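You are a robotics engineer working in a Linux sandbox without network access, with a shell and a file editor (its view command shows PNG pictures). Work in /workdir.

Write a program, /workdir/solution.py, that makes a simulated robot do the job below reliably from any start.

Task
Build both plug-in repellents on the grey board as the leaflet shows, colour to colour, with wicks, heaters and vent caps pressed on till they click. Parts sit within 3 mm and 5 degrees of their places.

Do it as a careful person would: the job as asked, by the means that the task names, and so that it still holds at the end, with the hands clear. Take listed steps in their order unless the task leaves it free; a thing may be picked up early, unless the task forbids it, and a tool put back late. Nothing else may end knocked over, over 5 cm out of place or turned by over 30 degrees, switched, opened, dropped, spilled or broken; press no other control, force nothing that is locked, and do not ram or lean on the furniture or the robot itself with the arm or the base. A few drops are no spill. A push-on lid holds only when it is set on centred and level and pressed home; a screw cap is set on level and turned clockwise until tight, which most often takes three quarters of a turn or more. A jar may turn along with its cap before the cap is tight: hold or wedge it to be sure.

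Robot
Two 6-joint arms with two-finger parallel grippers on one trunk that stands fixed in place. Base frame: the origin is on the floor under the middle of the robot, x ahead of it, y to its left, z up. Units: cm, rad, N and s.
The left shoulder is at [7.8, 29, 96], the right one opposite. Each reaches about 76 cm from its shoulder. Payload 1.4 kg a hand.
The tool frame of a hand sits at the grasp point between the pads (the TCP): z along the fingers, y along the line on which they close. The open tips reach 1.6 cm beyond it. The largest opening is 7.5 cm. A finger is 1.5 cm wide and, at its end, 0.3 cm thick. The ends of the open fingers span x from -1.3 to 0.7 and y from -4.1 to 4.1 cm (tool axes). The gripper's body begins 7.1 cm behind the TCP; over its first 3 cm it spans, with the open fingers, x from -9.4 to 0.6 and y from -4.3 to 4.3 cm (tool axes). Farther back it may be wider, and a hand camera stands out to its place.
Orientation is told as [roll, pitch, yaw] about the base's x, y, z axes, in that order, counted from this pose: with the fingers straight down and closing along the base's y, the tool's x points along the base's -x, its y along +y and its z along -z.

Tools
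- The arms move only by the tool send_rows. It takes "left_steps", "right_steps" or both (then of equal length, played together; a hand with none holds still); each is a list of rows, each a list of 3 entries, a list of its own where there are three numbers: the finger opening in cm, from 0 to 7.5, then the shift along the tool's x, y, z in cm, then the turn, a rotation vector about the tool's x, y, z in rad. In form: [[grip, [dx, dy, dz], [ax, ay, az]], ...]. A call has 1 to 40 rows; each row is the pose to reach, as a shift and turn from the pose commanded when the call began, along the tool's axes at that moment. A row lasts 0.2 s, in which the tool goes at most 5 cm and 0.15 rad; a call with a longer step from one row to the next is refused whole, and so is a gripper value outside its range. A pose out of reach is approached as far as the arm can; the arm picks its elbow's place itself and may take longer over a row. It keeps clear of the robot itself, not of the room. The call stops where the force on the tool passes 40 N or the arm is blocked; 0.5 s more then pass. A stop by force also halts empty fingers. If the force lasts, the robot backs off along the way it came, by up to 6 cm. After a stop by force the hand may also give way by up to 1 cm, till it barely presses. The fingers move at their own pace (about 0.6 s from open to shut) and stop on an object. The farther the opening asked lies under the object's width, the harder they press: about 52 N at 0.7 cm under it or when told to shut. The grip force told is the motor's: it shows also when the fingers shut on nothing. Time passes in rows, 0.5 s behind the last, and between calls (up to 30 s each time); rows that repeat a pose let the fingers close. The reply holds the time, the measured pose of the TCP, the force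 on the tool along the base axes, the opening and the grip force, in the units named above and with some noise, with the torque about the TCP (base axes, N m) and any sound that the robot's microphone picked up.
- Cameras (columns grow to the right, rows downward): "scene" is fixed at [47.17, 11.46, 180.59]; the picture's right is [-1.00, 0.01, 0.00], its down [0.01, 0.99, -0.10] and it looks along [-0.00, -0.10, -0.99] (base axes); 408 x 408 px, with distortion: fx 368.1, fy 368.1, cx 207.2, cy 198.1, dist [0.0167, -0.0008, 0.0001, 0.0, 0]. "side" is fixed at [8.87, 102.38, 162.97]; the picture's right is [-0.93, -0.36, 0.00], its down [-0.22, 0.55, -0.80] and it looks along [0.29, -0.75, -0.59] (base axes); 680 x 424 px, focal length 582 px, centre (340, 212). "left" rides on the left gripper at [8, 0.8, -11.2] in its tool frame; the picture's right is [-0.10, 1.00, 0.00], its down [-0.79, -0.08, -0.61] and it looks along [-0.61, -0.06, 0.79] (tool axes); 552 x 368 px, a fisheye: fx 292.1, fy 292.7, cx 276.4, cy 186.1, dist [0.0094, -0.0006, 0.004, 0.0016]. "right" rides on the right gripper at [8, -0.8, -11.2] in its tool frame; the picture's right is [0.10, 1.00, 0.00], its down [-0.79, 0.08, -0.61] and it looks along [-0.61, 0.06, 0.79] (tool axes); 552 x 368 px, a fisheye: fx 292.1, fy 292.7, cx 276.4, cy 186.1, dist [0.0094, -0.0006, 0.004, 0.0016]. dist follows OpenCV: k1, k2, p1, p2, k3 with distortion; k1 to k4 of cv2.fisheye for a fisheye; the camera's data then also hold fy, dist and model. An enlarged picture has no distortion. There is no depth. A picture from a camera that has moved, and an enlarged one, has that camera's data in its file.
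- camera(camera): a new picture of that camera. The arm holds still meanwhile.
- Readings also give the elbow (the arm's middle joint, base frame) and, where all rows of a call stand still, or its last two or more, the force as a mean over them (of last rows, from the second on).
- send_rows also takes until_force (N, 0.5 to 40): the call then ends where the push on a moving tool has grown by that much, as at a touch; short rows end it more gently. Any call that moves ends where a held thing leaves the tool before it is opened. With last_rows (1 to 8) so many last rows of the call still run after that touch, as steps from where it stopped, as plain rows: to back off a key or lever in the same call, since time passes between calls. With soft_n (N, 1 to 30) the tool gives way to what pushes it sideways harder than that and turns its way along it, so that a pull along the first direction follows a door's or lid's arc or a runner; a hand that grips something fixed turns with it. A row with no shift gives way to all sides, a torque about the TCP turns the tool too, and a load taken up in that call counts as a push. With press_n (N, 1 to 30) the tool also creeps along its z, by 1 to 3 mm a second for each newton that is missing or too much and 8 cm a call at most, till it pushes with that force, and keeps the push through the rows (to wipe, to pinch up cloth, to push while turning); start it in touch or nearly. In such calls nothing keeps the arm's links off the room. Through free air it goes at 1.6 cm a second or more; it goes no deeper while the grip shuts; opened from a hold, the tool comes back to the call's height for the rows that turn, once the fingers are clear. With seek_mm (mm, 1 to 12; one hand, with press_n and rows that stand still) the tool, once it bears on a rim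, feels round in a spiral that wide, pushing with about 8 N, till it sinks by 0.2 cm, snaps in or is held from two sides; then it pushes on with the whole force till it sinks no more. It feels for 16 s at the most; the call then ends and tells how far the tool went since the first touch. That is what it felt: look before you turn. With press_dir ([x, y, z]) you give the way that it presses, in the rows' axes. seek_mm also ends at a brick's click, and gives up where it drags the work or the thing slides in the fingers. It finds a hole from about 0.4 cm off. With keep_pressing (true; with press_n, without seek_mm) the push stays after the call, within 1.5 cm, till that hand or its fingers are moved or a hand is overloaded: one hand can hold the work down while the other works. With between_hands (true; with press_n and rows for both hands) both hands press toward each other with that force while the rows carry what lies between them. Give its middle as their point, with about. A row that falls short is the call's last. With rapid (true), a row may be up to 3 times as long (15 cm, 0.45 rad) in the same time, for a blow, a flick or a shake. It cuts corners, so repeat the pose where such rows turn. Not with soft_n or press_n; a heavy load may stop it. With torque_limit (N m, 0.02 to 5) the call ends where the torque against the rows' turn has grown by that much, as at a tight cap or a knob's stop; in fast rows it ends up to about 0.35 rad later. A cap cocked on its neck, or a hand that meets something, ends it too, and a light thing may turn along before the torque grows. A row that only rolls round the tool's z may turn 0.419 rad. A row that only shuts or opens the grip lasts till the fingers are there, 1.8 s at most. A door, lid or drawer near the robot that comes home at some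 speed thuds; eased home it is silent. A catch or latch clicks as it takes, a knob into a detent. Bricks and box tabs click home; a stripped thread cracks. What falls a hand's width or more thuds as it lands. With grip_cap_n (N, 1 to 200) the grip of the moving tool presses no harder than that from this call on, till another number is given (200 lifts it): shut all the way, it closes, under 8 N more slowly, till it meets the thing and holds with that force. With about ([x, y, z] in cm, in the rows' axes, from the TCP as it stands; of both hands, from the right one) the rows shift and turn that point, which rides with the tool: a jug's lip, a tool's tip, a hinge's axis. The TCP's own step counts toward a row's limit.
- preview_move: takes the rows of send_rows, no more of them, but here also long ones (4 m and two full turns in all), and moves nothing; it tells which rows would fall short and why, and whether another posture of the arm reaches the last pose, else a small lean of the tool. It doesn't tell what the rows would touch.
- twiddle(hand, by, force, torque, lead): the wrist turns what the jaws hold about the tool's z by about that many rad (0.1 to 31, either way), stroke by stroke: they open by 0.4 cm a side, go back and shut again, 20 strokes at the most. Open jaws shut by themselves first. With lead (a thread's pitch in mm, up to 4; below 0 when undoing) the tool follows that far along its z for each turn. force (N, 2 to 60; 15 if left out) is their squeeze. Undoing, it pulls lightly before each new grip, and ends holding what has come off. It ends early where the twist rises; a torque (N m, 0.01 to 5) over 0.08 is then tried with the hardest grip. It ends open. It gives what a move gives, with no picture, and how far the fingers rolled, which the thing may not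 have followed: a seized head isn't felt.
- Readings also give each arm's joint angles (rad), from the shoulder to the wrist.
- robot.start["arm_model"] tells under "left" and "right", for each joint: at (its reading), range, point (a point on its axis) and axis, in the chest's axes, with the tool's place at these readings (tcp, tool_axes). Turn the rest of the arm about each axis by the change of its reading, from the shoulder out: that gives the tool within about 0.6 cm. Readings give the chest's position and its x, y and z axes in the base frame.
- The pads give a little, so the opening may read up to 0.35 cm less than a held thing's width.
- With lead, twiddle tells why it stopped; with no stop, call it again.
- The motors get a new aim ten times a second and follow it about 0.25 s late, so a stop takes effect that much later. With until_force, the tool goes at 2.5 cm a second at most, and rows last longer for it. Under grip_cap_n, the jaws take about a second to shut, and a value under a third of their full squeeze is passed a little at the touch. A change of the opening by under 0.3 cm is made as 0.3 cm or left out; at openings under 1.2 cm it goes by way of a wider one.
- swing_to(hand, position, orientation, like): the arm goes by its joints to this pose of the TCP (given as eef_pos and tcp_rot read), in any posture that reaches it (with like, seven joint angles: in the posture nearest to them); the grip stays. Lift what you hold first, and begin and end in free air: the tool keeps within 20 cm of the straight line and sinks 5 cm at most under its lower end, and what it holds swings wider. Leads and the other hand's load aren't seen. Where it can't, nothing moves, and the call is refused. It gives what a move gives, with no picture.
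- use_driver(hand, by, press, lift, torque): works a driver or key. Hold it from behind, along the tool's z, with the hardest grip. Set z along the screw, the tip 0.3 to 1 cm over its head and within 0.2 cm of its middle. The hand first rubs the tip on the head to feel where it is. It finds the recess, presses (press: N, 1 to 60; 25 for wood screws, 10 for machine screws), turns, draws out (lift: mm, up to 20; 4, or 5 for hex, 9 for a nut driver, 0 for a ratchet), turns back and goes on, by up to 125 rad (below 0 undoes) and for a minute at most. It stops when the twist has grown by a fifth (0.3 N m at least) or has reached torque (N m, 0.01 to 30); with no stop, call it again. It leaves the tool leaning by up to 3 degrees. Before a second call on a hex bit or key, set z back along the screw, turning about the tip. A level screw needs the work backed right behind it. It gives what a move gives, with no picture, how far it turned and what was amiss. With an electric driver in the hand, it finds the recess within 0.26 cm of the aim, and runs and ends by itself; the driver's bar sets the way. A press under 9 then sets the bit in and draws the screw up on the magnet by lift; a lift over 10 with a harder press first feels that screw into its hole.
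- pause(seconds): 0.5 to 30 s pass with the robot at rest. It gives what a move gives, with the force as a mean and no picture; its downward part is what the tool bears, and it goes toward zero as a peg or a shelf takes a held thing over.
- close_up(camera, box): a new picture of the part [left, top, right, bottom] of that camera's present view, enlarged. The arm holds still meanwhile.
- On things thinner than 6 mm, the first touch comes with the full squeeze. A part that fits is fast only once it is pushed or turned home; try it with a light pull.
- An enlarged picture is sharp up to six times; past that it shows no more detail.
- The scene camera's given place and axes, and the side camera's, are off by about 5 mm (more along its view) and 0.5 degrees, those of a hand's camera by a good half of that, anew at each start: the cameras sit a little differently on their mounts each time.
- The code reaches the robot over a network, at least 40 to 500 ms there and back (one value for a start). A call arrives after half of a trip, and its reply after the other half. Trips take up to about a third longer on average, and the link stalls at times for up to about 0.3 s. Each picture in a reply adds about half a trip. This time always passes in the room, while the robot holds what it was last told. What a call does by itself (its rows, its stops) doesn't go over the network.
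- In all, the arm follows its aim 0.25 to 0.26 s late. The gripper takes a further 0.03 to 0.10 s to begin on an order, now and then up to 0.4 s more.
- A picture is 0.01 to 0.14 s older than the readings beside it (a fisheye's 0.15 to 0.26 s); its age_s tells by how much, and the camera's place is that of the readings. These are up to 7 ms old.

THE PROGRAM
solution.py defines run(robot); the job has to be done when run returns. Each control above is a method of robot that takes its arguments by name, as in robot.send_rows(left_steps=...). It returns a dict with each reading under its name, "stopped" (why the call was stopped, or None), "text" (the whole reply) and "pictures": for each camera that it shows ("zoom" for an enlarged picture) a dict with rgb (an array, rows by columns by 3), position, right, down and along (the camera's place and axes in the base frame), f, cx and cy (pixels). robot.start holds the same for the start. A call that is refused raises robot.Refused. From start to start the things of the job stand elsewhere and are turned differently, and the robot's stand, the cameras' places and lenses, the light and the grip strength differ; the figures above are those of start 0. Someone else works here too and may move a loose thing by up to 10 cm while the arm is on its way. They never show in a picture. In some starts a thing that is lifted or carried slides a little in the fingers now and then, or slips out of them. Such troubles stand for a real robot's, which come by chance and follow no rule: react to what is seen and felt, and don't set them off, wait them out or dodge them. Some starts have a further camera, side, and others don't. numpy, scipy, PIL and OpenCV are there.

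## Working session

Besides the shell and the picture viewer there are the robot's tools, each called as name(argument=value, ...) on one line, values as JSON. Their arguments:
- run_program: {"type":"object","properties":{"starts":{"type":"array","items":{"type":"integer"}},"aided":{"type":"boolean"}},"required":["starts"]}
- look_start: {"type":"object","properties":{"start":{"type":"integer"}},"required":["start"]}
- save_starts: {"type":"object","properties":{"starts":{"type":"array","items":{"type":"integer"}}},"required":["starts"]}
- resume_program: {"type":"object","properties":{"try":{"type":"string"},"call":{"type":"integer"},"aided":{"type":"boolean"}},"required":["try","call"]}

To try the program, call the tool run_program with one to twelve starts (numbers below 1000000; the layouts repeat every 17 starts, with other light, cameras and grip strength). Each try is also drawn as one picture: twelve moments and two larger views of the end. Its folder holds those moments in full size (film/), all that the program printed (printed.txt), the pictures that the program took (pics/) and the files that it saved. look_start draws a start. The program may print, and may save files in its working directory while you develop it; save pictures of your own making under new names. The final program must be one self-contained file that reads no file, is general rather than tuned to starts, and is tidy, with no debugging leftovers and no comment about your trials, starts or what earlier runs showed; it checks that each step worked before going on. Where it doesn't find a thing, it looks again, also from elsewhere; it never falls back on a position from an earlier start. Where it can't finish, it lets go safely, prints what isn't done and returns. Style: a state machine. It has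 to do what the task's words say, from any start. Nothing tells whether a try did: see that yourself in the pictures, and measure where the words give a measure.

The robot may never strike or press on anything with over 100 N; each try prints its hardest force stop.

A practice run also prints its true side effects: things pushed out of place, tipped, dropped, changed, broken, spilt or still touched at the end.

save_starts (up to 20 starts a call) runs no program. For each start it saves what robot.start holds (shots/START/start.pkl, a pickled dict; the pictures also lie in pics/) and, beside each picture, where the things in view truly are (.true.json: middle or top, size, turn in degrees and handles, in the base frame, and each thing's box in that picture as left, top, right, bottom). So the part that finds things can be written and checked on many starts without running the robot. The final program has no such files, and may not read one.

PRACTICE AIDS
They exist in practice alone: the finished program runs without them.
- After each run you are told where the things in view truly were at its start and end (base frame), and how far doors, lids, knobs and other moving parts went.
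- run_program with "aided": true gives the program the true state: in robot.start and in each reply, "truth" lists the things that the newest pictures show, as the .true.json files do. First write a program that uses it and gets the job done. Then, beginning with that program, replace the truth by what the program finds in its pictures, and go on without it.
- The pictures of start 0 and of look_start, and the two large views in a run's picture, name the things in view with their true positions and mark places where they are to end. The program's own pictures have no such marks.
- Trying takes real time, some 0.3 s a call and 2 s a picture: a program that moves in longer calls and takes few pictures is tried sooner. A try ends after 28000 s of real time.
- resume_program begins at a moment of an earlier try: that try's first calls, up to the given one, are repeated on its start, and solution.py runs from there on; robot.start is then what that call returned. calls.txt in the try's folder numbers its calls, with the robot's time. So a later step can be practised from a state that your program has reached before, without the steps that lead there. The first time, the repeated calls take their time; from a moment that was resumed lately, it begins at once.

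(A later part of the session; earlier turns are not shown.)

```bash
cd /workdir && grep -E "seated|touch|push|HEARD|TROUB|choose \(|lowered|mount|set down" runs/017_start6/notes.txt | cut -c1-130; grep -h "  arm" runs/017_start4/notes.txt | cut -c1-130 | awk 'NR%3==0'
```

```text
[14 9s] choose ('bottle', 'orange') [50.12 46.21 76.7 ] [1.8, 0.4, 1.0, 0.5] ('left', 3.6, True)
[16 30s] mount 0.82 [-0.11  0.13  0.04]
[32 48s] lowered None [ 0.03  0.05 -0.13] [ 0.3 -0.3  0.3]
[36 50s] seated 0.71 [ 0.   -0.13  0.03] [-0.08 -0.02 -0.  ] 0.14
[37 50s] choose ('bottle', 'blue') [ 53.33 -14.08  76.7 ] [1.0] ('right', 3.6, True)
[40 63s] mount 0.44 [0. 0. 0.]
[57 81s] lowered None [0.02 0.02 0.12] [1.1 0.4 1.5]
[60 84s] mount 0.62 [ 0.06  0.01 -0.15]
[62 84s] seated 0.49 [ 0.14  0.   -0.09] [-0.18  0.99 -0.  ] 0.14
[63 84s] choose ('wick', 'blue') [ 64.16 -27.42  75.15] [6.9, 1.8, 7.0, 3.4] ('right', 2.3, False)
[73 104s] set down [0.03 0.   0.42] [-0.49  0.12  0.51]
[75 106s] choose ('wick', 'blue') [ 39.53 -40.5   75.15] [1.4, 1.8, 1.4, 3.4] ('right', 2.3, True)
[89 128s] lowered None [0.02 0.05 0.96] [-0.3 -0.7  0.7]
[95 143s] seated 0.87 [-0.04  0.03  0.19] [-0.11 -0.01  0.  ] 0.06
[101 151s] touch [ 0.02  0.04 -0.07] [ 0.32 -0.43  5.29] [52.82 11.06 83.  ]
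[102 153s] push 17 [-1.91  0.32 16.19] [52.73 11.01 82.74] False
[103 155s]   HEARD snap
[103 155s] push 28 [ 1.05 -0.46 26.42] [52.35 11.11 82.26] True
[107 158s] seated 0.87 [-0.05  0.02 -0.  ] [0.01 0.06 0.  ] 0.06
[108 158s] choose ('wick', 'orange') [39.98  7.94 75.15] [1.8] ('left', 2.3, True)
[127 184s] lowered None [ 0.03 -0.01  1.23] [-1.2  0.1 -0.6]
[132 191s] seated 0.86 [-0.2   0.13  0.71] [-0.99  5.73 -0.  ] 0.48
[139 202s] touch [ 0.04 -0.05 -0.03] [-0.68  0.57  6.07] [49.82 21.49 83.54]
[140 204s] push 17 [-0.07 -0.6  16.25] [49.73 21.66 83.35] False
[141 206s] push 28 [-0.95  0.23 24.91] [49.36 21.71 83.  ] False
[142 208s] push 36 [-0.09 -0.75 31.1 ] [49.07 21.73 82.45] False
[146 211s] seated 0.87 [0.01 0.11 0.15] [0.16 0.03 0.  ] 0.11
[149 215s] seated 0.85 [0.04 0.04 0.1 ] [-0.07 -0.2  -0.  ] 0.08
[156 227s] touch [ 0.04  0.   -0.1 ] [-0.36 -0.1   4.16] [50.1  21.88 82.88]
[157 229s]   HEARD snap
[157 229s] push 17 [-0.14 -0.48 20.3 ] [49.98 21.95 82.55] True
[161 232s] seated 0.87 [-0.01  0.07 -0.  ] [-0.14 -0.02 -0.  ] 0.08
[162 232s] choose ('heater', 'orange') [52.17 37.37 79.7 ] [0.6, 1.8] ('left', 3.48, True)
[176 250s] lowered stopped in row 8 (left hand): the force on the tool changed by as much as was asked; the commanded pose now lie
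[181 256s] seated 0.91 [-0.02 -0.02  0.01] [ 2.09  0.55 -0.89] 0.18
[187 263s] touch [-0.01 -0.08  0.16] [0.47 0.06 6.03] [54.24 22.64 84.84]
[188 265s] push 17 [-1.59  0.47 15.78] [54.17 22.64 84.6 ] False
[189 267s]   HEARD snap
[189 267s] push 28 [ 0.1  -0.53 25.44] [53.86 22.81 84.13] True
[193 270s] seated 0.9 [-0.03  0.01  0.05] [-0.2   0.1  -1.15] 0.12
[194 270s] choose ('heater', 'blue') [55.42 -3.54 79.7 ] [1.8] ('left', 5.0, True)
[216 293s] lowered None [ 0.07  0.16 -0.06] [-3.1  0.6  5.7]
[221 298s] seated 0.86 [-0.03 -0.02  0.04] [ 2.13  1.31 -0.54] 0.18
[227 305s] touch [0.09 0.01 0.13] [-1.1   0.63  5.46] [56.83 12.22 84.83]
[228 307s] push 17 [-0.02 -0.57 16.9 ] [56.62 12.37 84.44] False
[229 309s]   HEARD snap
[229 309s] push 28 [-0.28  0.1  24.17] [56.26 12.39 83.96] True
[233 312s] seated 0.85 [-0.   -0.01  0.07] [-0.32  0.08 -0.34] 0.04
[234 312s] choose ('cap', 'orange') [36.83 27.15 74.85] [0.4, 0.7] ('left', 4.2, True)
[253 334s] lowered stopped in row 4 (left hand): the force on the tool changed by as much as was asked; the commanded pose now lie
[265 342s] lowered None [-0.08 -0.05  0.12] [1.9 0.6 5.2]
[270 346s] seated 0.72 [-0.12  0.08  0.16] [ 0.22  0.35 -0.  ] 0.14
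[276 353s] touch [ 0.17 -0.02 -0.01] [ 0.57 -0.23  5.36] [50.41 21.86 86.93]
[277 355s] push 17 [-0.71  0.18 15.17] [50.36 21.82 86.74] False
[278 357s]   HEARD snap
[278 357s] push 28 [ 0.17  0.04 25.98] [50.11 21.9  86.29] True
[282 360s] seated 0.78 [-0.02  0.01 -0.01] [0.01 0.45 0.  ] 0.03
[283 360s] choose ('cap', 'blue') [ 40.65 -14.06  74.85] [0.7] ('left', 4.2, True)
[301 380s] lowered stopped in row 3 (left hand): the force on the tool changed by as much as was asked; the commanded pose now lie
[309 386s] lowered None [-0.06 -0.12  0.09] [-0.2 -0.5  7.8]
[314 391s] seated 0.79 [0.06 0.09 0.31] [-0.25  0.09  0.  ] 0.11
[320 398s] touch [-0.07  0.06 -0.03] [ 0.13 -0.22  3.44] [52.76 11.2  87.07]
[321 400s]   HEARD snap
[321 400s] push 17 [-1.14  0.49 17.73] [52.6  11.19 86.64] True
[325 403s] seated 0.8 [0.01 0.01 0.08] [-0.35  0.21 -0.  ] 0.02
[28 44s]   arm left [-0.34  0.09 -0.53] [1.47 1.85 2.63] q [-0.53  0.8   1.42  0.54 -0.3  -0.68]
[45 72s]   arm right [-0.29 -0.5  -0.15] [ 2.23 -0.48  1.05] q [0.55 0.94 0.97 0.84 0.17 0.29]
[57 82s]   arm right [-0.19 -0.88 -0.26] [ 2.16 -0.37  0.82] q [0.55 0.97 1.11 0.65 0.17 0.29]
[72 98s]   arm right [-0.87 -1.1  -1.07] [2.61 0.4  0.93] q [ 1.14  1.11  0.98  1.19  0.59 -1.38]
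[88 118s]   arm right [-0.84 -0.6   0.45] [ 1.49 -0.9   1.95] q [0.54 0.61 1.69 0.03 0.12 0.12]
[110 147s]   arm right [-0.49 -0.77 -0.01] [ 2.36 -0.48  0.64] q [ 0.5   1.01  0.76  1.02 -0.11 -0.34]
[130 175s]   arm right [-0.56 -0.52  0.16] [ 2.53 -0.77  0.59] q [ 0.47  1.03  0.69  1.13 -0.33 -0.87]
[153 220s]   arm left [0.21 0.06 0.09] [ 0.96 -0.52  0.85] q [-0.83  0.95  1.42  0.66 -1.12  1.67]
[166 237s]   arm left [-0.56  0.11 -0.21] [2.31 2.07 2.62] q [-0.48  1.01  0.75  1.18  0.03  0.06]
[196 279s]   arm left [-0.19  0.04 -0.37] [2.05 1.69 2.59] q [-0.47  0.95  0.88  1.25 -0.24 -1.47]
[211 297s]   arm left [-0.43 -0.06 -0.53] [1.29 2.13 2.71] q [-0.46  0.88  1.07  0.76 -0.25 -0.57]
[225 310s]   arm left [-0.5  -0.19 -0.42] [1.47 2.06 2.67] q [-0.44  0.97  0.75  1.06 -0.19 -0.54]
[244 339s]   arm right [-0.5  -0.92  0.53] [ 2.07 -1.29  0.33] q [0.34 0.56 1.7  0.33 0.09 0.07]
[261 359s]   arm right [-0.59 -0.57  0.24] [ 1.98 -0.66  1.36] q [ 0.48  1.    0.76  0.83 -0.07 -0.17]
[283 387s]   arm right [-0.61 -0.44  0.19] [ 2.13 -0.57  1.09] q [ 0.52  0.91  0.9   0.91  0.02 -0.04]
[296 397s]   arm right [-0.5  -0.73  0.1 ] [ 2.07 -0.46  0.82] q [ 0.52  0.9   1.    0.81  0.01 -0.03]
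[318 429s]   arm left [-0.66 -0.62 -0.14] [-0.19  2.55  2.73] q [ 0.09  0.65  1.61  0.53  0.02 -0.04]
[333 444s]   arm left [-0.44  0.09 -0.38] [1.86 2.64 2.84] q [-0.47  0.77  1.19  0.79  0.03  0.05]
[344 452s]   arm left [-0.41  0.22 -0.51] [1.7  2.63 2.95] q [-0.48  0.78  1.19  0.8   0.02  0.05]
[366 484s]   arm left [-0.53  0.09 -0.29] [2.13 2.41 2.8 ] q [-0.47  0.97  0.66  1.24  0.04  0.1 ]
```

```bash
cd /workdir && ls && wc -l src/*.py && cat build.sh && cat src/a_base.py
```

```text
__pycache__
ba.py
build.sh
c1.py
c2.py
c3.py
dv.py
h_dev.py
h_survey.py
k1.py
lay.py
mont.py
p1.py
p2.py
pics
pm.py
runs
shots
solution.py
src
start0
t1.py
t2.py
t3.py
t4.py
t5.py
t6.py
top.py
tr.py
v
x1.py
x2.py
x3.py
x4.py
  167 src/a_base.py
  101 src/b_shape.py
  188 src/c_view.py
  214 src/d_parts.py
  135 src/e_find.py
  230 src/f_plan.py
  207 src/g_arm.py
  146 src/h_room.py
  395 src/i_job.py
 1783 total
#!/bin/sh
# ./build.sh | ./build.sh final | ./build.sh FOLDER CALL [experiment.py]
cd /workdir
if [ "$1" = final ]; then cat src/*.py | grep -v '# DEV$' > solution.py
elif [ -n "$1" ]; then (cat src/*.py h_dev.py; echo "RESUME = ('$1', $2)"; [ -n "$3" ] && cat $3) > solution.py
else (cat src/*.py h_dev.py; echo "RESUME = None") > solution.py; fi
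python3 -m py_compile solution.py
import collections
import contextlib
import functools
import itertools
import math

import cv2
import numpy as np
from scipy.spatial import ConvexHull
from scipy.spatial.transform import Rotation

X, Y, Z = np.eye(3)
HANDS = ("left", "right")


# ---------------------------------------------------------------- rigid poses

def turn(vector):
    return cv2.Rodrigues(np.asarray(vector, float))[0]


def turn_of(matrix):
    return Rotation.from_matrix(matrix[:3, :3]).as_rotvec()


def pose(position=(0, 0, 0), axes=None):
    out = np.eye(4)
    out[:3, 3] = position
    if axes is not None:
        out[:3, :3] = axes
    return out


def spin(vector):
    return pose(axes=turn(vector))


def inv(frame):
    return pose(-frame[:3, :3].T @ frame[:3, 3], frame[:3, :3].T)


def apply(frame, points):
    return np.asarray(points, float) @ frame[:3, :3].T + frame[:3, 3]


def placed(frames, points):
    return np.einsum("...ij,pj->...pi", frames[..., :3, :3], points) + frames[..., None, :3, 3]


def unit(vector):
    vector = np.asarray(vector, float)
    return vector / np.maximum(np.linalg.norm(vector, axis=-1, keepdims=True), 1e-12)


def twisted(frames, shift, twist):
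    """Poses moved by shift and turned in place by twist."""
    out = np.array(frames)
    out[..., :3, 3] += shift
    out[..., :3, :3] = twist @ out[..., :3, :3]
    return out


def shifted(frames, shift):
    return twisted(frames, shift, np.eye(3))


def angle_between(one, other):
    return np.linalg.norm(turn_of(one @ inv(other)))


def distance_between(one, other):
    return np.linalg.norm(one[:3, 3] - other[:3, 3])


def between(start, end, part):
    return twisted(start, part * (end - start)[:3, 3], turn(part * turn_of(end @ inv(start))))


def hand_axes(heading, tilt):
    """Tool axes with the fingers leaning from straight down towards the heading, away from the camera."""
    return turn(Z * heading) @ turn(-Y * tilt) @ np.diag([-1.0, 1.0, -1.0])


# ---------------------------------------------------------------- arm kinematics

BASE = {"left": np.array([6.0, 30.0, 96.0]), "right": np.array([6.0, -30.0, 96.0])}
OUTWARD = {"left": 1.0, "right": -1.0}
SHOULDER, UPPER, FORE, FORE_BEND, WRIST = 2.0, 26.4, 25.224, 0.2402, 7.38
WRIST_IN_TOOL = np.array([-4.39, 0.0, -16.65])
LOW = np.array([-2.58, -1.535, 0.24, -1.535, -1.535, -2.059])
HIGH = np.array([2.58, 2.059, 3.054, 1.535, 1.535, 2.059])
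STIFFNESS = np.array([200.0, 350.0, 230.0, 15.0, 15.0, 9.0])


def forward(hand, q):
    """Tool poses for one or many rows of joint angles: heading, shoulder, elbow, wrist pitch, wrist yaw, roll."""
    rows = np.atleast_2d(q)
    pitch = rows[:, 1:4].sum(1)
    axes = (Rotation.from_euler("ZYX", np.c_[rows[:, 0], pitch, rows[:, 4]])
            * Rotation.from_rotvec(rows[:, 5:] * Z)).as_matrix()
    tools = np.tile(np.eye(4), (len(rows), 1, 1))
    tools[:, :3, :3], tools[:, :3, 3] = axes, arm_points(hand, rows)[:, -1] - axes @ WRIST_IN_TOOL
    return tools.reshape(*np.shape(q)[:-1], 4, 4)


def arm_points(hand, q):
    """Two points along the forearm, the wrist's pitch joint and its yaw joint."""
    angles = np.stack([q[..., 1], q[..., 1] + q[..., 2] - FORE_BEND, q[..., 1:4].sum(-1)], -1)
    lengths = np.array([[UPPER, FORE * part, WRIST * end] for part, end in ((0.4, 0), (0.7, 0), (1, 0), (1, 1))]).T
    reach, rise = SHOULDER + np.sin(angles) @ lengths, np.cos(angles) @ lengths
    return BASE[hand] + np.stack([reach * np.cos(q[..., :1]), reach * np.sin(q[..., :1]), rise], -1)


def bend_to(reach, rise):
    """The shoulder and elbow angles that put the wrist's pitch joint there."""
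    bend = np.arccos(np.clip((reach ** 2 + rise ** 2 - UPPER ** 2 - FORE ** 2) / (2 * UPPER * FORE), -1, 1))
    return np.arctan2(reach, rise) - np.arctan2(FORE * np.sin(bend), UPPER + FORE * np.cos(bend)), bend + FORE_BEND


def inverse(hand, tools):
    """Joint angles for one or many tool poses, and how far (rad) they stay from the arm's limits."""
    axes = tools[..., :3, :3]
    wrist = tools[..., :3, 3] + axes @ WRIST_IN_TOOL - BASE[hand]
    heading = np.arctan2(wrist[..., 1], wrist[..., 0])
    cos, sin = np.cos(heading), np.sin(heading)
    ahead = cos[..., None] * axes[..., 0, :] + sin[..., None] * axes[..., 1, :]
    aside = -sin[..., None] * axes[..., 0, :] + cos[..., None] * axes[..., 1, :]
    pitch = np.mod(np.arctan2(ahead[..., 2], axes[..., 2, 2]) + 0.8, 2 * np.pi) - 0.8
    yaw = -np.arcsin(np.clip(aside[..., 2], -1, 1))
    roll = np.arctan2(aside[..., 0], aside[..., 1])
    reach = np.hypot(wrist[..., 0], wrist[..., 1]) - SHOULDER - WRIST * np.sin(pitch)
    rise = wrist[..., 2] - WRIST * np.cos(pitch)
    shoulder, elbow = bend_to(reach, rise)
    q = np.stack([heading, shoulder, elbow, pitch - shoulder - elbow, yaw, roll], -1)
    room = np.minimum(q - LOW, HIGH - q)
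    room[..., 2] = np.minimum((UPPER + FORE - np.hypot(reach, rise)) / 10.0, HIGH[2] - elbow)
    room[..., 4] -= 0.15
    return q, room.min(-1)


def yielding(hand, tool, point, force):
    """The step, in the tool's frame, by which a force (N) at a point of the tool bends the soft joints."""
    q = inverse(hand, tool)[0]
    here, local = forward(hand, q), apply(inv(tool), point)
    slopes = (placed(forward(hand, q + 1e-4 * np.eye(6)), local[None])[:, 0] - apply(here, local)) / 1e-2
    return inv(here) @ forward(hand, q + slopes @ force / STIFFNESS)


def tool_pose(reply, hand):
    axes = Rotation.from_euler("xyz", reply[hand + "_tcp_rot"]).as_matrix() @ np.diag([-1.0, 1.0, -1.0])
    return pose(reply[hand + "_eef_pos"], axes)


class Limb:
    """An arm's kinematics in the frame of the room's model; shift and twist tell how far its readings are off that."""

    def __init__(self, hand):
        self.hand, self.shift, self.twist = hand, np.zeros(3), np.eye(3)

    def as_read(self, tools):
        return twisted(tools, -self.shift, self.twist.T)

    def as_true(self, tools):
        return twisted(tools, self.shift, self.twist)

    def joints(self, tools):
        return inverse(self.hand, self.as_read(tools))
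```

```bash
cd /workdir && cat src/b_shape.py src/c_view.py
```

```text
# ---------------------------------------------------------------- shapes that can be ray-cast and outlined

PALETTE = {"table": (105, 135, 115), "white": (172, 176, 174), "plate": (62, 70, 78), "grey": (72, 80, 86),
           "black": (33, 34, 33), "orange": (150, 85, 38), "blue": (44, 78, 118), "amber": (130, 108, 52),
           "wood": (135, 103, 62), "steel": (130, 130, 130), "hole": (22, 22, 22), "ink": (60, 60, 60),
           "unknown": (100, 105, 105)}
PAINT = {name: index for index, name in enumerate(PALETTE)}
TONES = np.log(np.array(list(PALETTE.values()), float) + 8.0)
CORNERS = np.array([[x, y, z] for x in (0, 1) for y in (0, 1) for z in (0, 1)])


class Shape:
    """A rigid model made of turned profiles and convex blocks, in its own frame (cm)."""

    def __init__(self):
        self.cones = np.zeros((0, 8))
        self.blocks = []
        self.marks = np.zeros((0, 7))

    def lathe(self, profile, centre=(0.0, 0.0), samples=40):
        """Profile rows are (radius, height, paint up to the next row, trust in the circle at this row)."""
        angle = np.arange(samples) * 2 * np.pi / samples
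        out = np.stack([np.cos(angle), np.sin(angle), 0 * angle], 1)
        for (r0, z0, paint, trust), following in zip(profile, profile[1:] + [None]):
            if following:
                self.cones = np.vstack([self.cones, [*centre, r0, z0, *following[:2], PAINT[paint], 1.0]])
            if trust:
                ring = np.c_[out * r0 + [*centre, z0], np.cross(Z, out), np.full(samples, trust)]
                self.marks = np.vstack([self.marks, ring[::1 if r0 > 0.7 else 2 if r0 > 0.35 else 4]])
        return self

    def line(self, start, end, trust, samples):
        start, end = np.asarray(start, float), np.asarray(end, float)
        part = (np.arange(samples)[:, None] + 0.5) / samples
        rows = np.c_[start + part * (end - start), np.tile([*unit(end - start), trust], (samples, 1))]
        self.marks = np.vstack([self.marks, rows])
        return self

    def block(self, points, paint):
        """The convex hull of the points."""
        planes = np.unique(ConvexHull(points).equations.round(5), axis=0)
        self.blocks.append((planes, PAINT[paint], np.asarray(points, float)))
        return self

    def box(self, low, high, paint, trust=1.0, samples=(12, 12, 4)):
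        points = np.asarray(low) + CORNERS * (np.asarray(high) - low)
        for index, corner in enumerate(CORNERS):
            for axis in np.flatnonzero(corner == 0):
                self.line(points[index], points[index + (4, 2, 1)[axis]], trust, samples[axis])
        return self.block(points, paint)

    def outline(self, eye):
        """Edge samples (point, tangent, trust), with the silhouettes of the turned faces seen from eye."""
        cx, cy, r0, z0, r1, z1 = self.cones[np.abs(self.cones[:, 3] - self.cones[:, 5]) > 0.25, :6].T
        away = np.hypot(eye[0] - cx, eye[1] - cy)
        ratio = (r0 + (r1 - r0) / (z1 - z0) * (eye[2] - z0)) / np.maximum(away, 1e-6)
        rows = [self.marks]
        for side in (-1, 1):
            angle = np.arctan2(eye[1] - cy, eye[0] - cx) + side * np.arccos(np.clip(ratio, -1, 1))
            start = np.stack([cx + r0 * np.cos(angle), cy + r0 * np.sin(angle), z0], 1)
            end = np.stack([cx + r1 * np.cos(angle), cy + r1 * np.sin(angle), z1], 1)
            count = np.clip(np.round(np.abs(z1 - z0) * 4), 2, 14).astype(int)
            which = np.repeat(np.arange(len(count)), count)
            part = ((np.arange(len(which)) - (np.cumsum(count) - count)[which] + 0.5) / count[which])[:, None]
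            rows.append(np.c_[(start[which] + part * (end - start)[which]), unit(end - start)[which],
                              np.abs(ratio[which]) < 1])
        return np.vstack(rows)

    def cast(self, eye, rays):
        """Depth, paint and normal of the first face that each unit ray from eye meets."""
        depth, paint, normal = np.full(len(rays), np.inf), np.zeros(len(rays), int), np.zeros((len(rays), 3))
        dx, dy, dz = rays.T[:, :, None]
        with np.errstate(divide="ignore", invalid="ignore"):
            if len(self.cones):
                cx, cy, r0, z0, r1, z1, paints, _ = self.cones.T
                ox, oy, oz = eye[0] - cx, eye[1] - cy, eye[2] - z0
                flat = np.abs(z1 - z0) < 1e-6
                slope = np.where(flat, 0.0, (r1 - r0) / (z1 - z0))
                a = dx ** 2 + dy ** 2 - (slope * dz) ** 2
                b = ox * dx + oy * dy - (r0 + slope * oz) * slope * dz
                root = np.sqrt(b ** 2 - a * (ox ** 2 + oy ** 2 - (r0 + slope * oz) ** 2))
                hits = -oz / dz
                radius = np.hypot(ox + hits * dx, oy + hits * dy)
                hits = np.where(flat & (hits > 0) & ((radius - r0) * (radius - r1) <= 0), hits, np.inf)
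                for t in ((-b - root) / a, (-b + root) / a):
                    z = oz + t * dz
                    hits = np.where(~flat & (t > 0) & (z * (z - z1 + z0) <= 0) & (t < hits), t, hits)
                first = hits.argmin(1)
                depth, paint = hits.min(1), paints[first].astype(int)
                out = (eye + np.minimum(depth, 1e3)[:, None] * rays)[:, :2] - self.cones[first, :2]
                normal = np.where(flat[first, None], Z, unit(np.c_[unit(out), -slope[first]]))
            for planes, colour, _ in self.blocks:
                speed = rays @ planes[:, :3].T
                t = -(planes[:, :3] @ eye + planes[:, 3]) / speed
                enter = np.where(speed < 0, t, -np.inf)
                near = enter.max(1)
                hit = (near < np.where(speed >= 0, t, np.inf).min(1)) & (near > 0) & (near < depth)
                depth[hit], paint[hit], normal[hit] = near[hit], colour, planes[enter.argmax(1)[hit], :3]
        return depth, paint, normal * -np.sign((normal * rays).sum(1))[:, None]


# ---------------------------------------------------------------- fitting shapes to pictures

TABLE_Z = 74.0


class View:
    """An undistorted picture with the camera's pose (x right, y down, z along the view)."""

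    def __init__(self, picture, camera=None):
        axes = np.array([picture["right"], picture["down"], picture["along"]], float).T
        self.camera = pose(picture["position"], Rotation.from_matrix(axes).as_matrix()) if camera is None else camera
        self.f = float(picture["f"])
        self.centre = np.array([picture["cx"], picture["cy"]], float) - 0.5
        self.rgb = np.asarray(picture["rgb"], np.float32)
        self.size = np.array(self.rgb.shape[1::-1])
        self.blurred = {}

    def smooth(self, sigma):
        sigma = round(sigma, 1)
        if sigma not in self.blurred:
            self.blurred[sigma] = cv2.GaussianBlur(self.rgb, (0, 0), sigma)
        return self.blurred[sigma]

    def project(self, points):
        local = apply(inv(self.camera), points)
        return local[..., :2] / np.maximum(local[..., 2:], 0.1) * self.f + self.centre

    def rays(self, pixels):
        flat = (np.asarray(pixels, float) - self.centre) / self.f
        return unit(np.concatenate([flat, np.ones_like(flat[..., :1])], -1)) @ self.camera[:3, :3].T

    def on_level(self, pixels, height):
        rays = self.rays(pixels)
        return self.camera[:3, 3] + rays * (height - self.camera[2, 3]) / np.minimum(rays[..., 2:], -1e-3)

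    def inside(self, pixels, margin=2):
        return ((pixels >= margin) & (pixels <= self.size - 1 - margin)).all(-1)

    def cast(self, bodies, pixels):
        """What a list of (shape, pose) shows at these pixels: depth, paint, normal."""
        eye, rays = self.camera[:3, 3], self.rays(pixels)
        depth, paint = np.full(len(rays), np.inf), np.full(len(rays), PAINT["table"])
        normal = np.tile(Z, (len(rays), 1))
        for shape, frame in bodies:
            d, p, n = shape.cast(apply(inv(frame), eye), rays @ frame[:3, :3])
            hit = d < depth
            depth[hit], paint[hit], normal[hit] = d[hit], p[hit], n[hit] @ frame[:3, :3].T
        return depth, paint, normal


def sample(image, pixels):
    pixels = pixels.astype(np.float32)
    return cv2.remap(image, pixels[..., 0], pixels[..., 1], cv2.INTER_LINEAR, borderMode=cv2.BORDER_REPLICATE)


class Edges:
    """The visible edge samples of a posed shape, with the change of colour to expect across each."""

    def __init__(self, view, shape, frame, others=(), gap=1.2):
        eye = view.camera[:3, 3]
        rows = shape.outline(apply(inv(frame), eye))
        points = apply(frame, rows[:, :3])
        pixels = view.project(points)
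        index = np.flatnonzero((rows[:, 6] > 0) & view.inside(pixels, 3))
        points, pixels = points[index], pixels[index]
        across = unit(view.project(points + 0.01 * rows[index, 3:6] @ frame[:3, :3].T) - pixels)[:, ::-1] * [1, -1]
        sides = np.r_[pixels - gap * across, pixels + gap * across]
        depth, paint, normal = view.cast([(shape, frame), *others], sides)
        depth, paint, normal = depth.reshape(2, -1), paint.reshape(2, -1), normal.reshape(2, -1, 3)
        distance = np.linalg.norm(points - eye, axis=1)
        slack = 0.12 + np.sqrt(5 * gap * distance / view.f)
        free = view.cast([(shape, frame), *others], pixels)[0] > distance - 0.08
        seen = free & (np.abs(depth.min(0) - distance) < slack)
        step = (paint[0] != paint[1]) | ((normal[0] * normal[1]).sum(1) < 0.8)
        shade = 0.22 * np.clip(normal[..., 2] - 1, -2.0, 0)
        change = TONES[paint[1]] - TONES[paint[0]] + (shade[1] - shade[0])[:, None]
        keep = seen & step
        self.index, self.local = index[keep], rows[index[keep], :3]
        self.pixels, self.across, self.change = pixels[keep], across[keep], change[keep]
        self.plain = (paint[0] == paint[1])[keep]
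        self.vague = (paint == PAINT["unknown"]).any(0)[keep]
        self.trust = rows[index[keep], 6] * np.where(self.plain, 0.6, 1.0)

    def __len__(self):
        return len(self.index)

    def agreement(self, change):
        """How well (0..1) changes of log colour, one row of them per sample, fit the expected ones."""
        light, wanted = change.mean(-1), self.change.mean(-1)[:, None]
        hue, wanted_hue = change - light[..., None], (self.change - wanted)[:, None]
        size = np.linalg.norm(wanted_hue, axis=-1)
        along = (hue * wanted_hue).sum(-1) / np.maximum(size, 1e-6) ** 2
        stray = np.linalg.norm(hue - np.clip(along, 0, 1.4)[..., None] * wanted_hue, axis=-1)
        by_hue = np.clip(along / 0.5, -1, 1) * np.minimum(size / 0.2, 1)
        signed = np.clip(light * np.sign(wanted) / np.maximum(0.45 * np.abs(wanted), 0.1), -1, 1)
        sure = np.clip(np.abs(wanted) / 0.5, 0, 1)
        by_light = sure * signed + (1 - sure) * np.minimum(np.abs(light) / 0.15, 0.8)
        share = np.minimum(size / 0.3, 0.85)
        fit = np.clip(share * by_hue + (1 - share) * by_light, 0, 1)
        fit /= 1 + (stray / (0.12 + 0.3 * size + 0.15 * np.abs(light))) ** 4
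        return np.where(self.vague[:, None], np.minimum(np.linalg.norm(change, axis=-1) / 0.4, 0.6), fit)


def slide(view, shape, frame, others, reach, grain):
    """Slides the outline over the picture by up to reach (cm); gives the best score and pose.

    grain (cm) is the step of the search, and about as much as the outline may be wrong in shape."""
    edges = Edges(view, shape, frame, others)
    if len(edges) < 12:
        return 0.0, frame
    middle = apply(frame, edges.local.mean(0))
    scale = view.f / apply(inv(view.camera), middle)[2]
    step = max(grain * scale, 1.0)
    count = int(np.ceil(reach * scale / step))
    shifts = step * np.stack(np.meshgrid(*[np.arange(-count, count + 1)] * 2), -1).reshape(-1, 2)
    shifts = shifts[np.linalg.norm(shifts, axis=1) <= (count + 0.5) * step]
    image = np.log(view.smooth(0.5 * step) + 8.0)
    spots, side = edges.pixels[:, None] + shifts, step * edges.across[:, None]
    fit = edges.agreement(sample(image, spots + side) - sample(image, spots - side)) * view.inside(spots)
    scores = edges.trust @ fit / edges.trust.sum()
    best = (scores - 0.04 * (shifts ** 2).sum(1) / (reach * scale) ** 2).argmax()
    before, after = view.rays(view.project(middle) + [[0, 0], shifts[best]])
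    swing = pose(view.camera[:3, 3]) @ spin(np.cross(before, after)) @ pose(-view.camera[:3, 3])
    return scores[best], swing @ frame


def find_edges(view, edges, reach):
    """For each sample, the offset (px) across the edge to the likeliest picture edge, and its likelihood."""
    step = max(reach / 10.0, 0.5)
    half = max(int(round(1.6 / step)), 1)
    offsets = step * np.arange(-int(reach / step) - half - 1, int(reach / step) + half + 2)
    along = edges.across[:, None, ::-1] * [1, -1]
    spots = edges.pixels[:, None] + offsets[:, None] * edges.across[:, None]
    image = view.smooth(max(0.7, 0.6 * step))
    profile = sum(sample(image, spots + k * along) for k in (-1.5, 0, 1.5)) / 3
    slope = np.linalg.norm(profile[:, 2:] - profile[:, :-2], axis=-1)
    slope = slope[:, half - 1:slope.shape[1] - half + 1]
    logs = np.log(profile + 8.0)
    fit = edges.agreement(logs[:, 2 * half:] - logs[:, :-2 * half])[:, 1:-1]
    left, middle, right = slope[:, :-2], slope[:, 1:-1], slope[:, 2:]
    offsets = offsets[half + 1:-half - 1]
    fit = fit * ((middle >= left) & (middle > right)) * view.inside(spots[:, half + 1:-half - 1])
    rows = np.arange(len(fit))
    best = (fit * middle ** 0.3 * np.exp(-0.7 * (offsets / reach) ** 2)).argmax(1)
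    left, middle, right = left[rows, best], middle[rows, best], right[rows, best]
    fine = 0.5 * (left - right) / np.minimum(left - 2 * middle + right, -1e-6)
    return offsets[best] + step * np.clip(fine, -1, 1), fit[rows, best]


def nudged(frame, twist, pivot):
    return pose(pivot + twist[:3]) @ spin(twist[3:]) @ pose(-pivot) @ frame


def springs(shifts, turns, axes=np.eye(3)):
    """The stiffness that ties a fit to its prior pose, from the standard deviations along and about these axes."""
    both = np.kron(np.eye(2), axes)
    return both / np.r_[np.broadcast_to(shifts, 3), np.broadcast_to(turns, 3)] ** 2 @ both.T


def refine(view, shape, frame, others, prior, stiffness, reaches):
    """Fits the pose to the picture's edges. Gives the share of the outline that fits, and the pose."""
    share = 0.0
    for reach in reaches:
        edges = Edges(view, shape, frame, others)
        if len(edges) < 12:
            return 0.0, frame
        middle = edges.local.mean(0)
        scale = view.f / apply(inv(view.camera) @ frame, middle)[2]
        reach = max(reach * scale, 2.0)
        offsets, fit = find_edges(view, edges, reach)
        targets = edges.pixels + offsets[:, None] * edges.across
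        noise = max(0.12 * reach, 0.5)
        for width in (4.0, 2.5, 1.5, 1.5):
            points, pivot = apply(frame, edges.local), apply(frame, middle)
            local = apply(inv(view.camera), points)
            slope = np.c_[edges.across, -(edges.across * local[:, :2]).sum(1) / local[:, 2]] * view.f / local[:, 2:]
            slope = slope @ view.camera[:3, :3].T
            jacobian = np.c_[slope, np.cross(points - pivot, slope)]
            error = ((targets - view.project(points)) * edges.across).sum(1)
            weight = edges.trust * fit / (1 + (error / (width * noise)) ** 2) ** 2 / (3 * noise) ** 2
            back = np.r_[apply(prior, middle) - pivot, turn_of(prior @ inv(frame))]
            twist = np.linalg.solve(jacobian.T * weight @ jacobian + stiffness,
                                    jacobian.T @ (weight * error) + stiffness @ back)
            frame = nudged(frame, twist, pivot)
        share = float(edges.trust @ (np.minimum(fit / 0.6, 1) * (np.abs(error) < 1.2 + 0.012 * scale)) / edges.trust.sum())
    return share, frame
```

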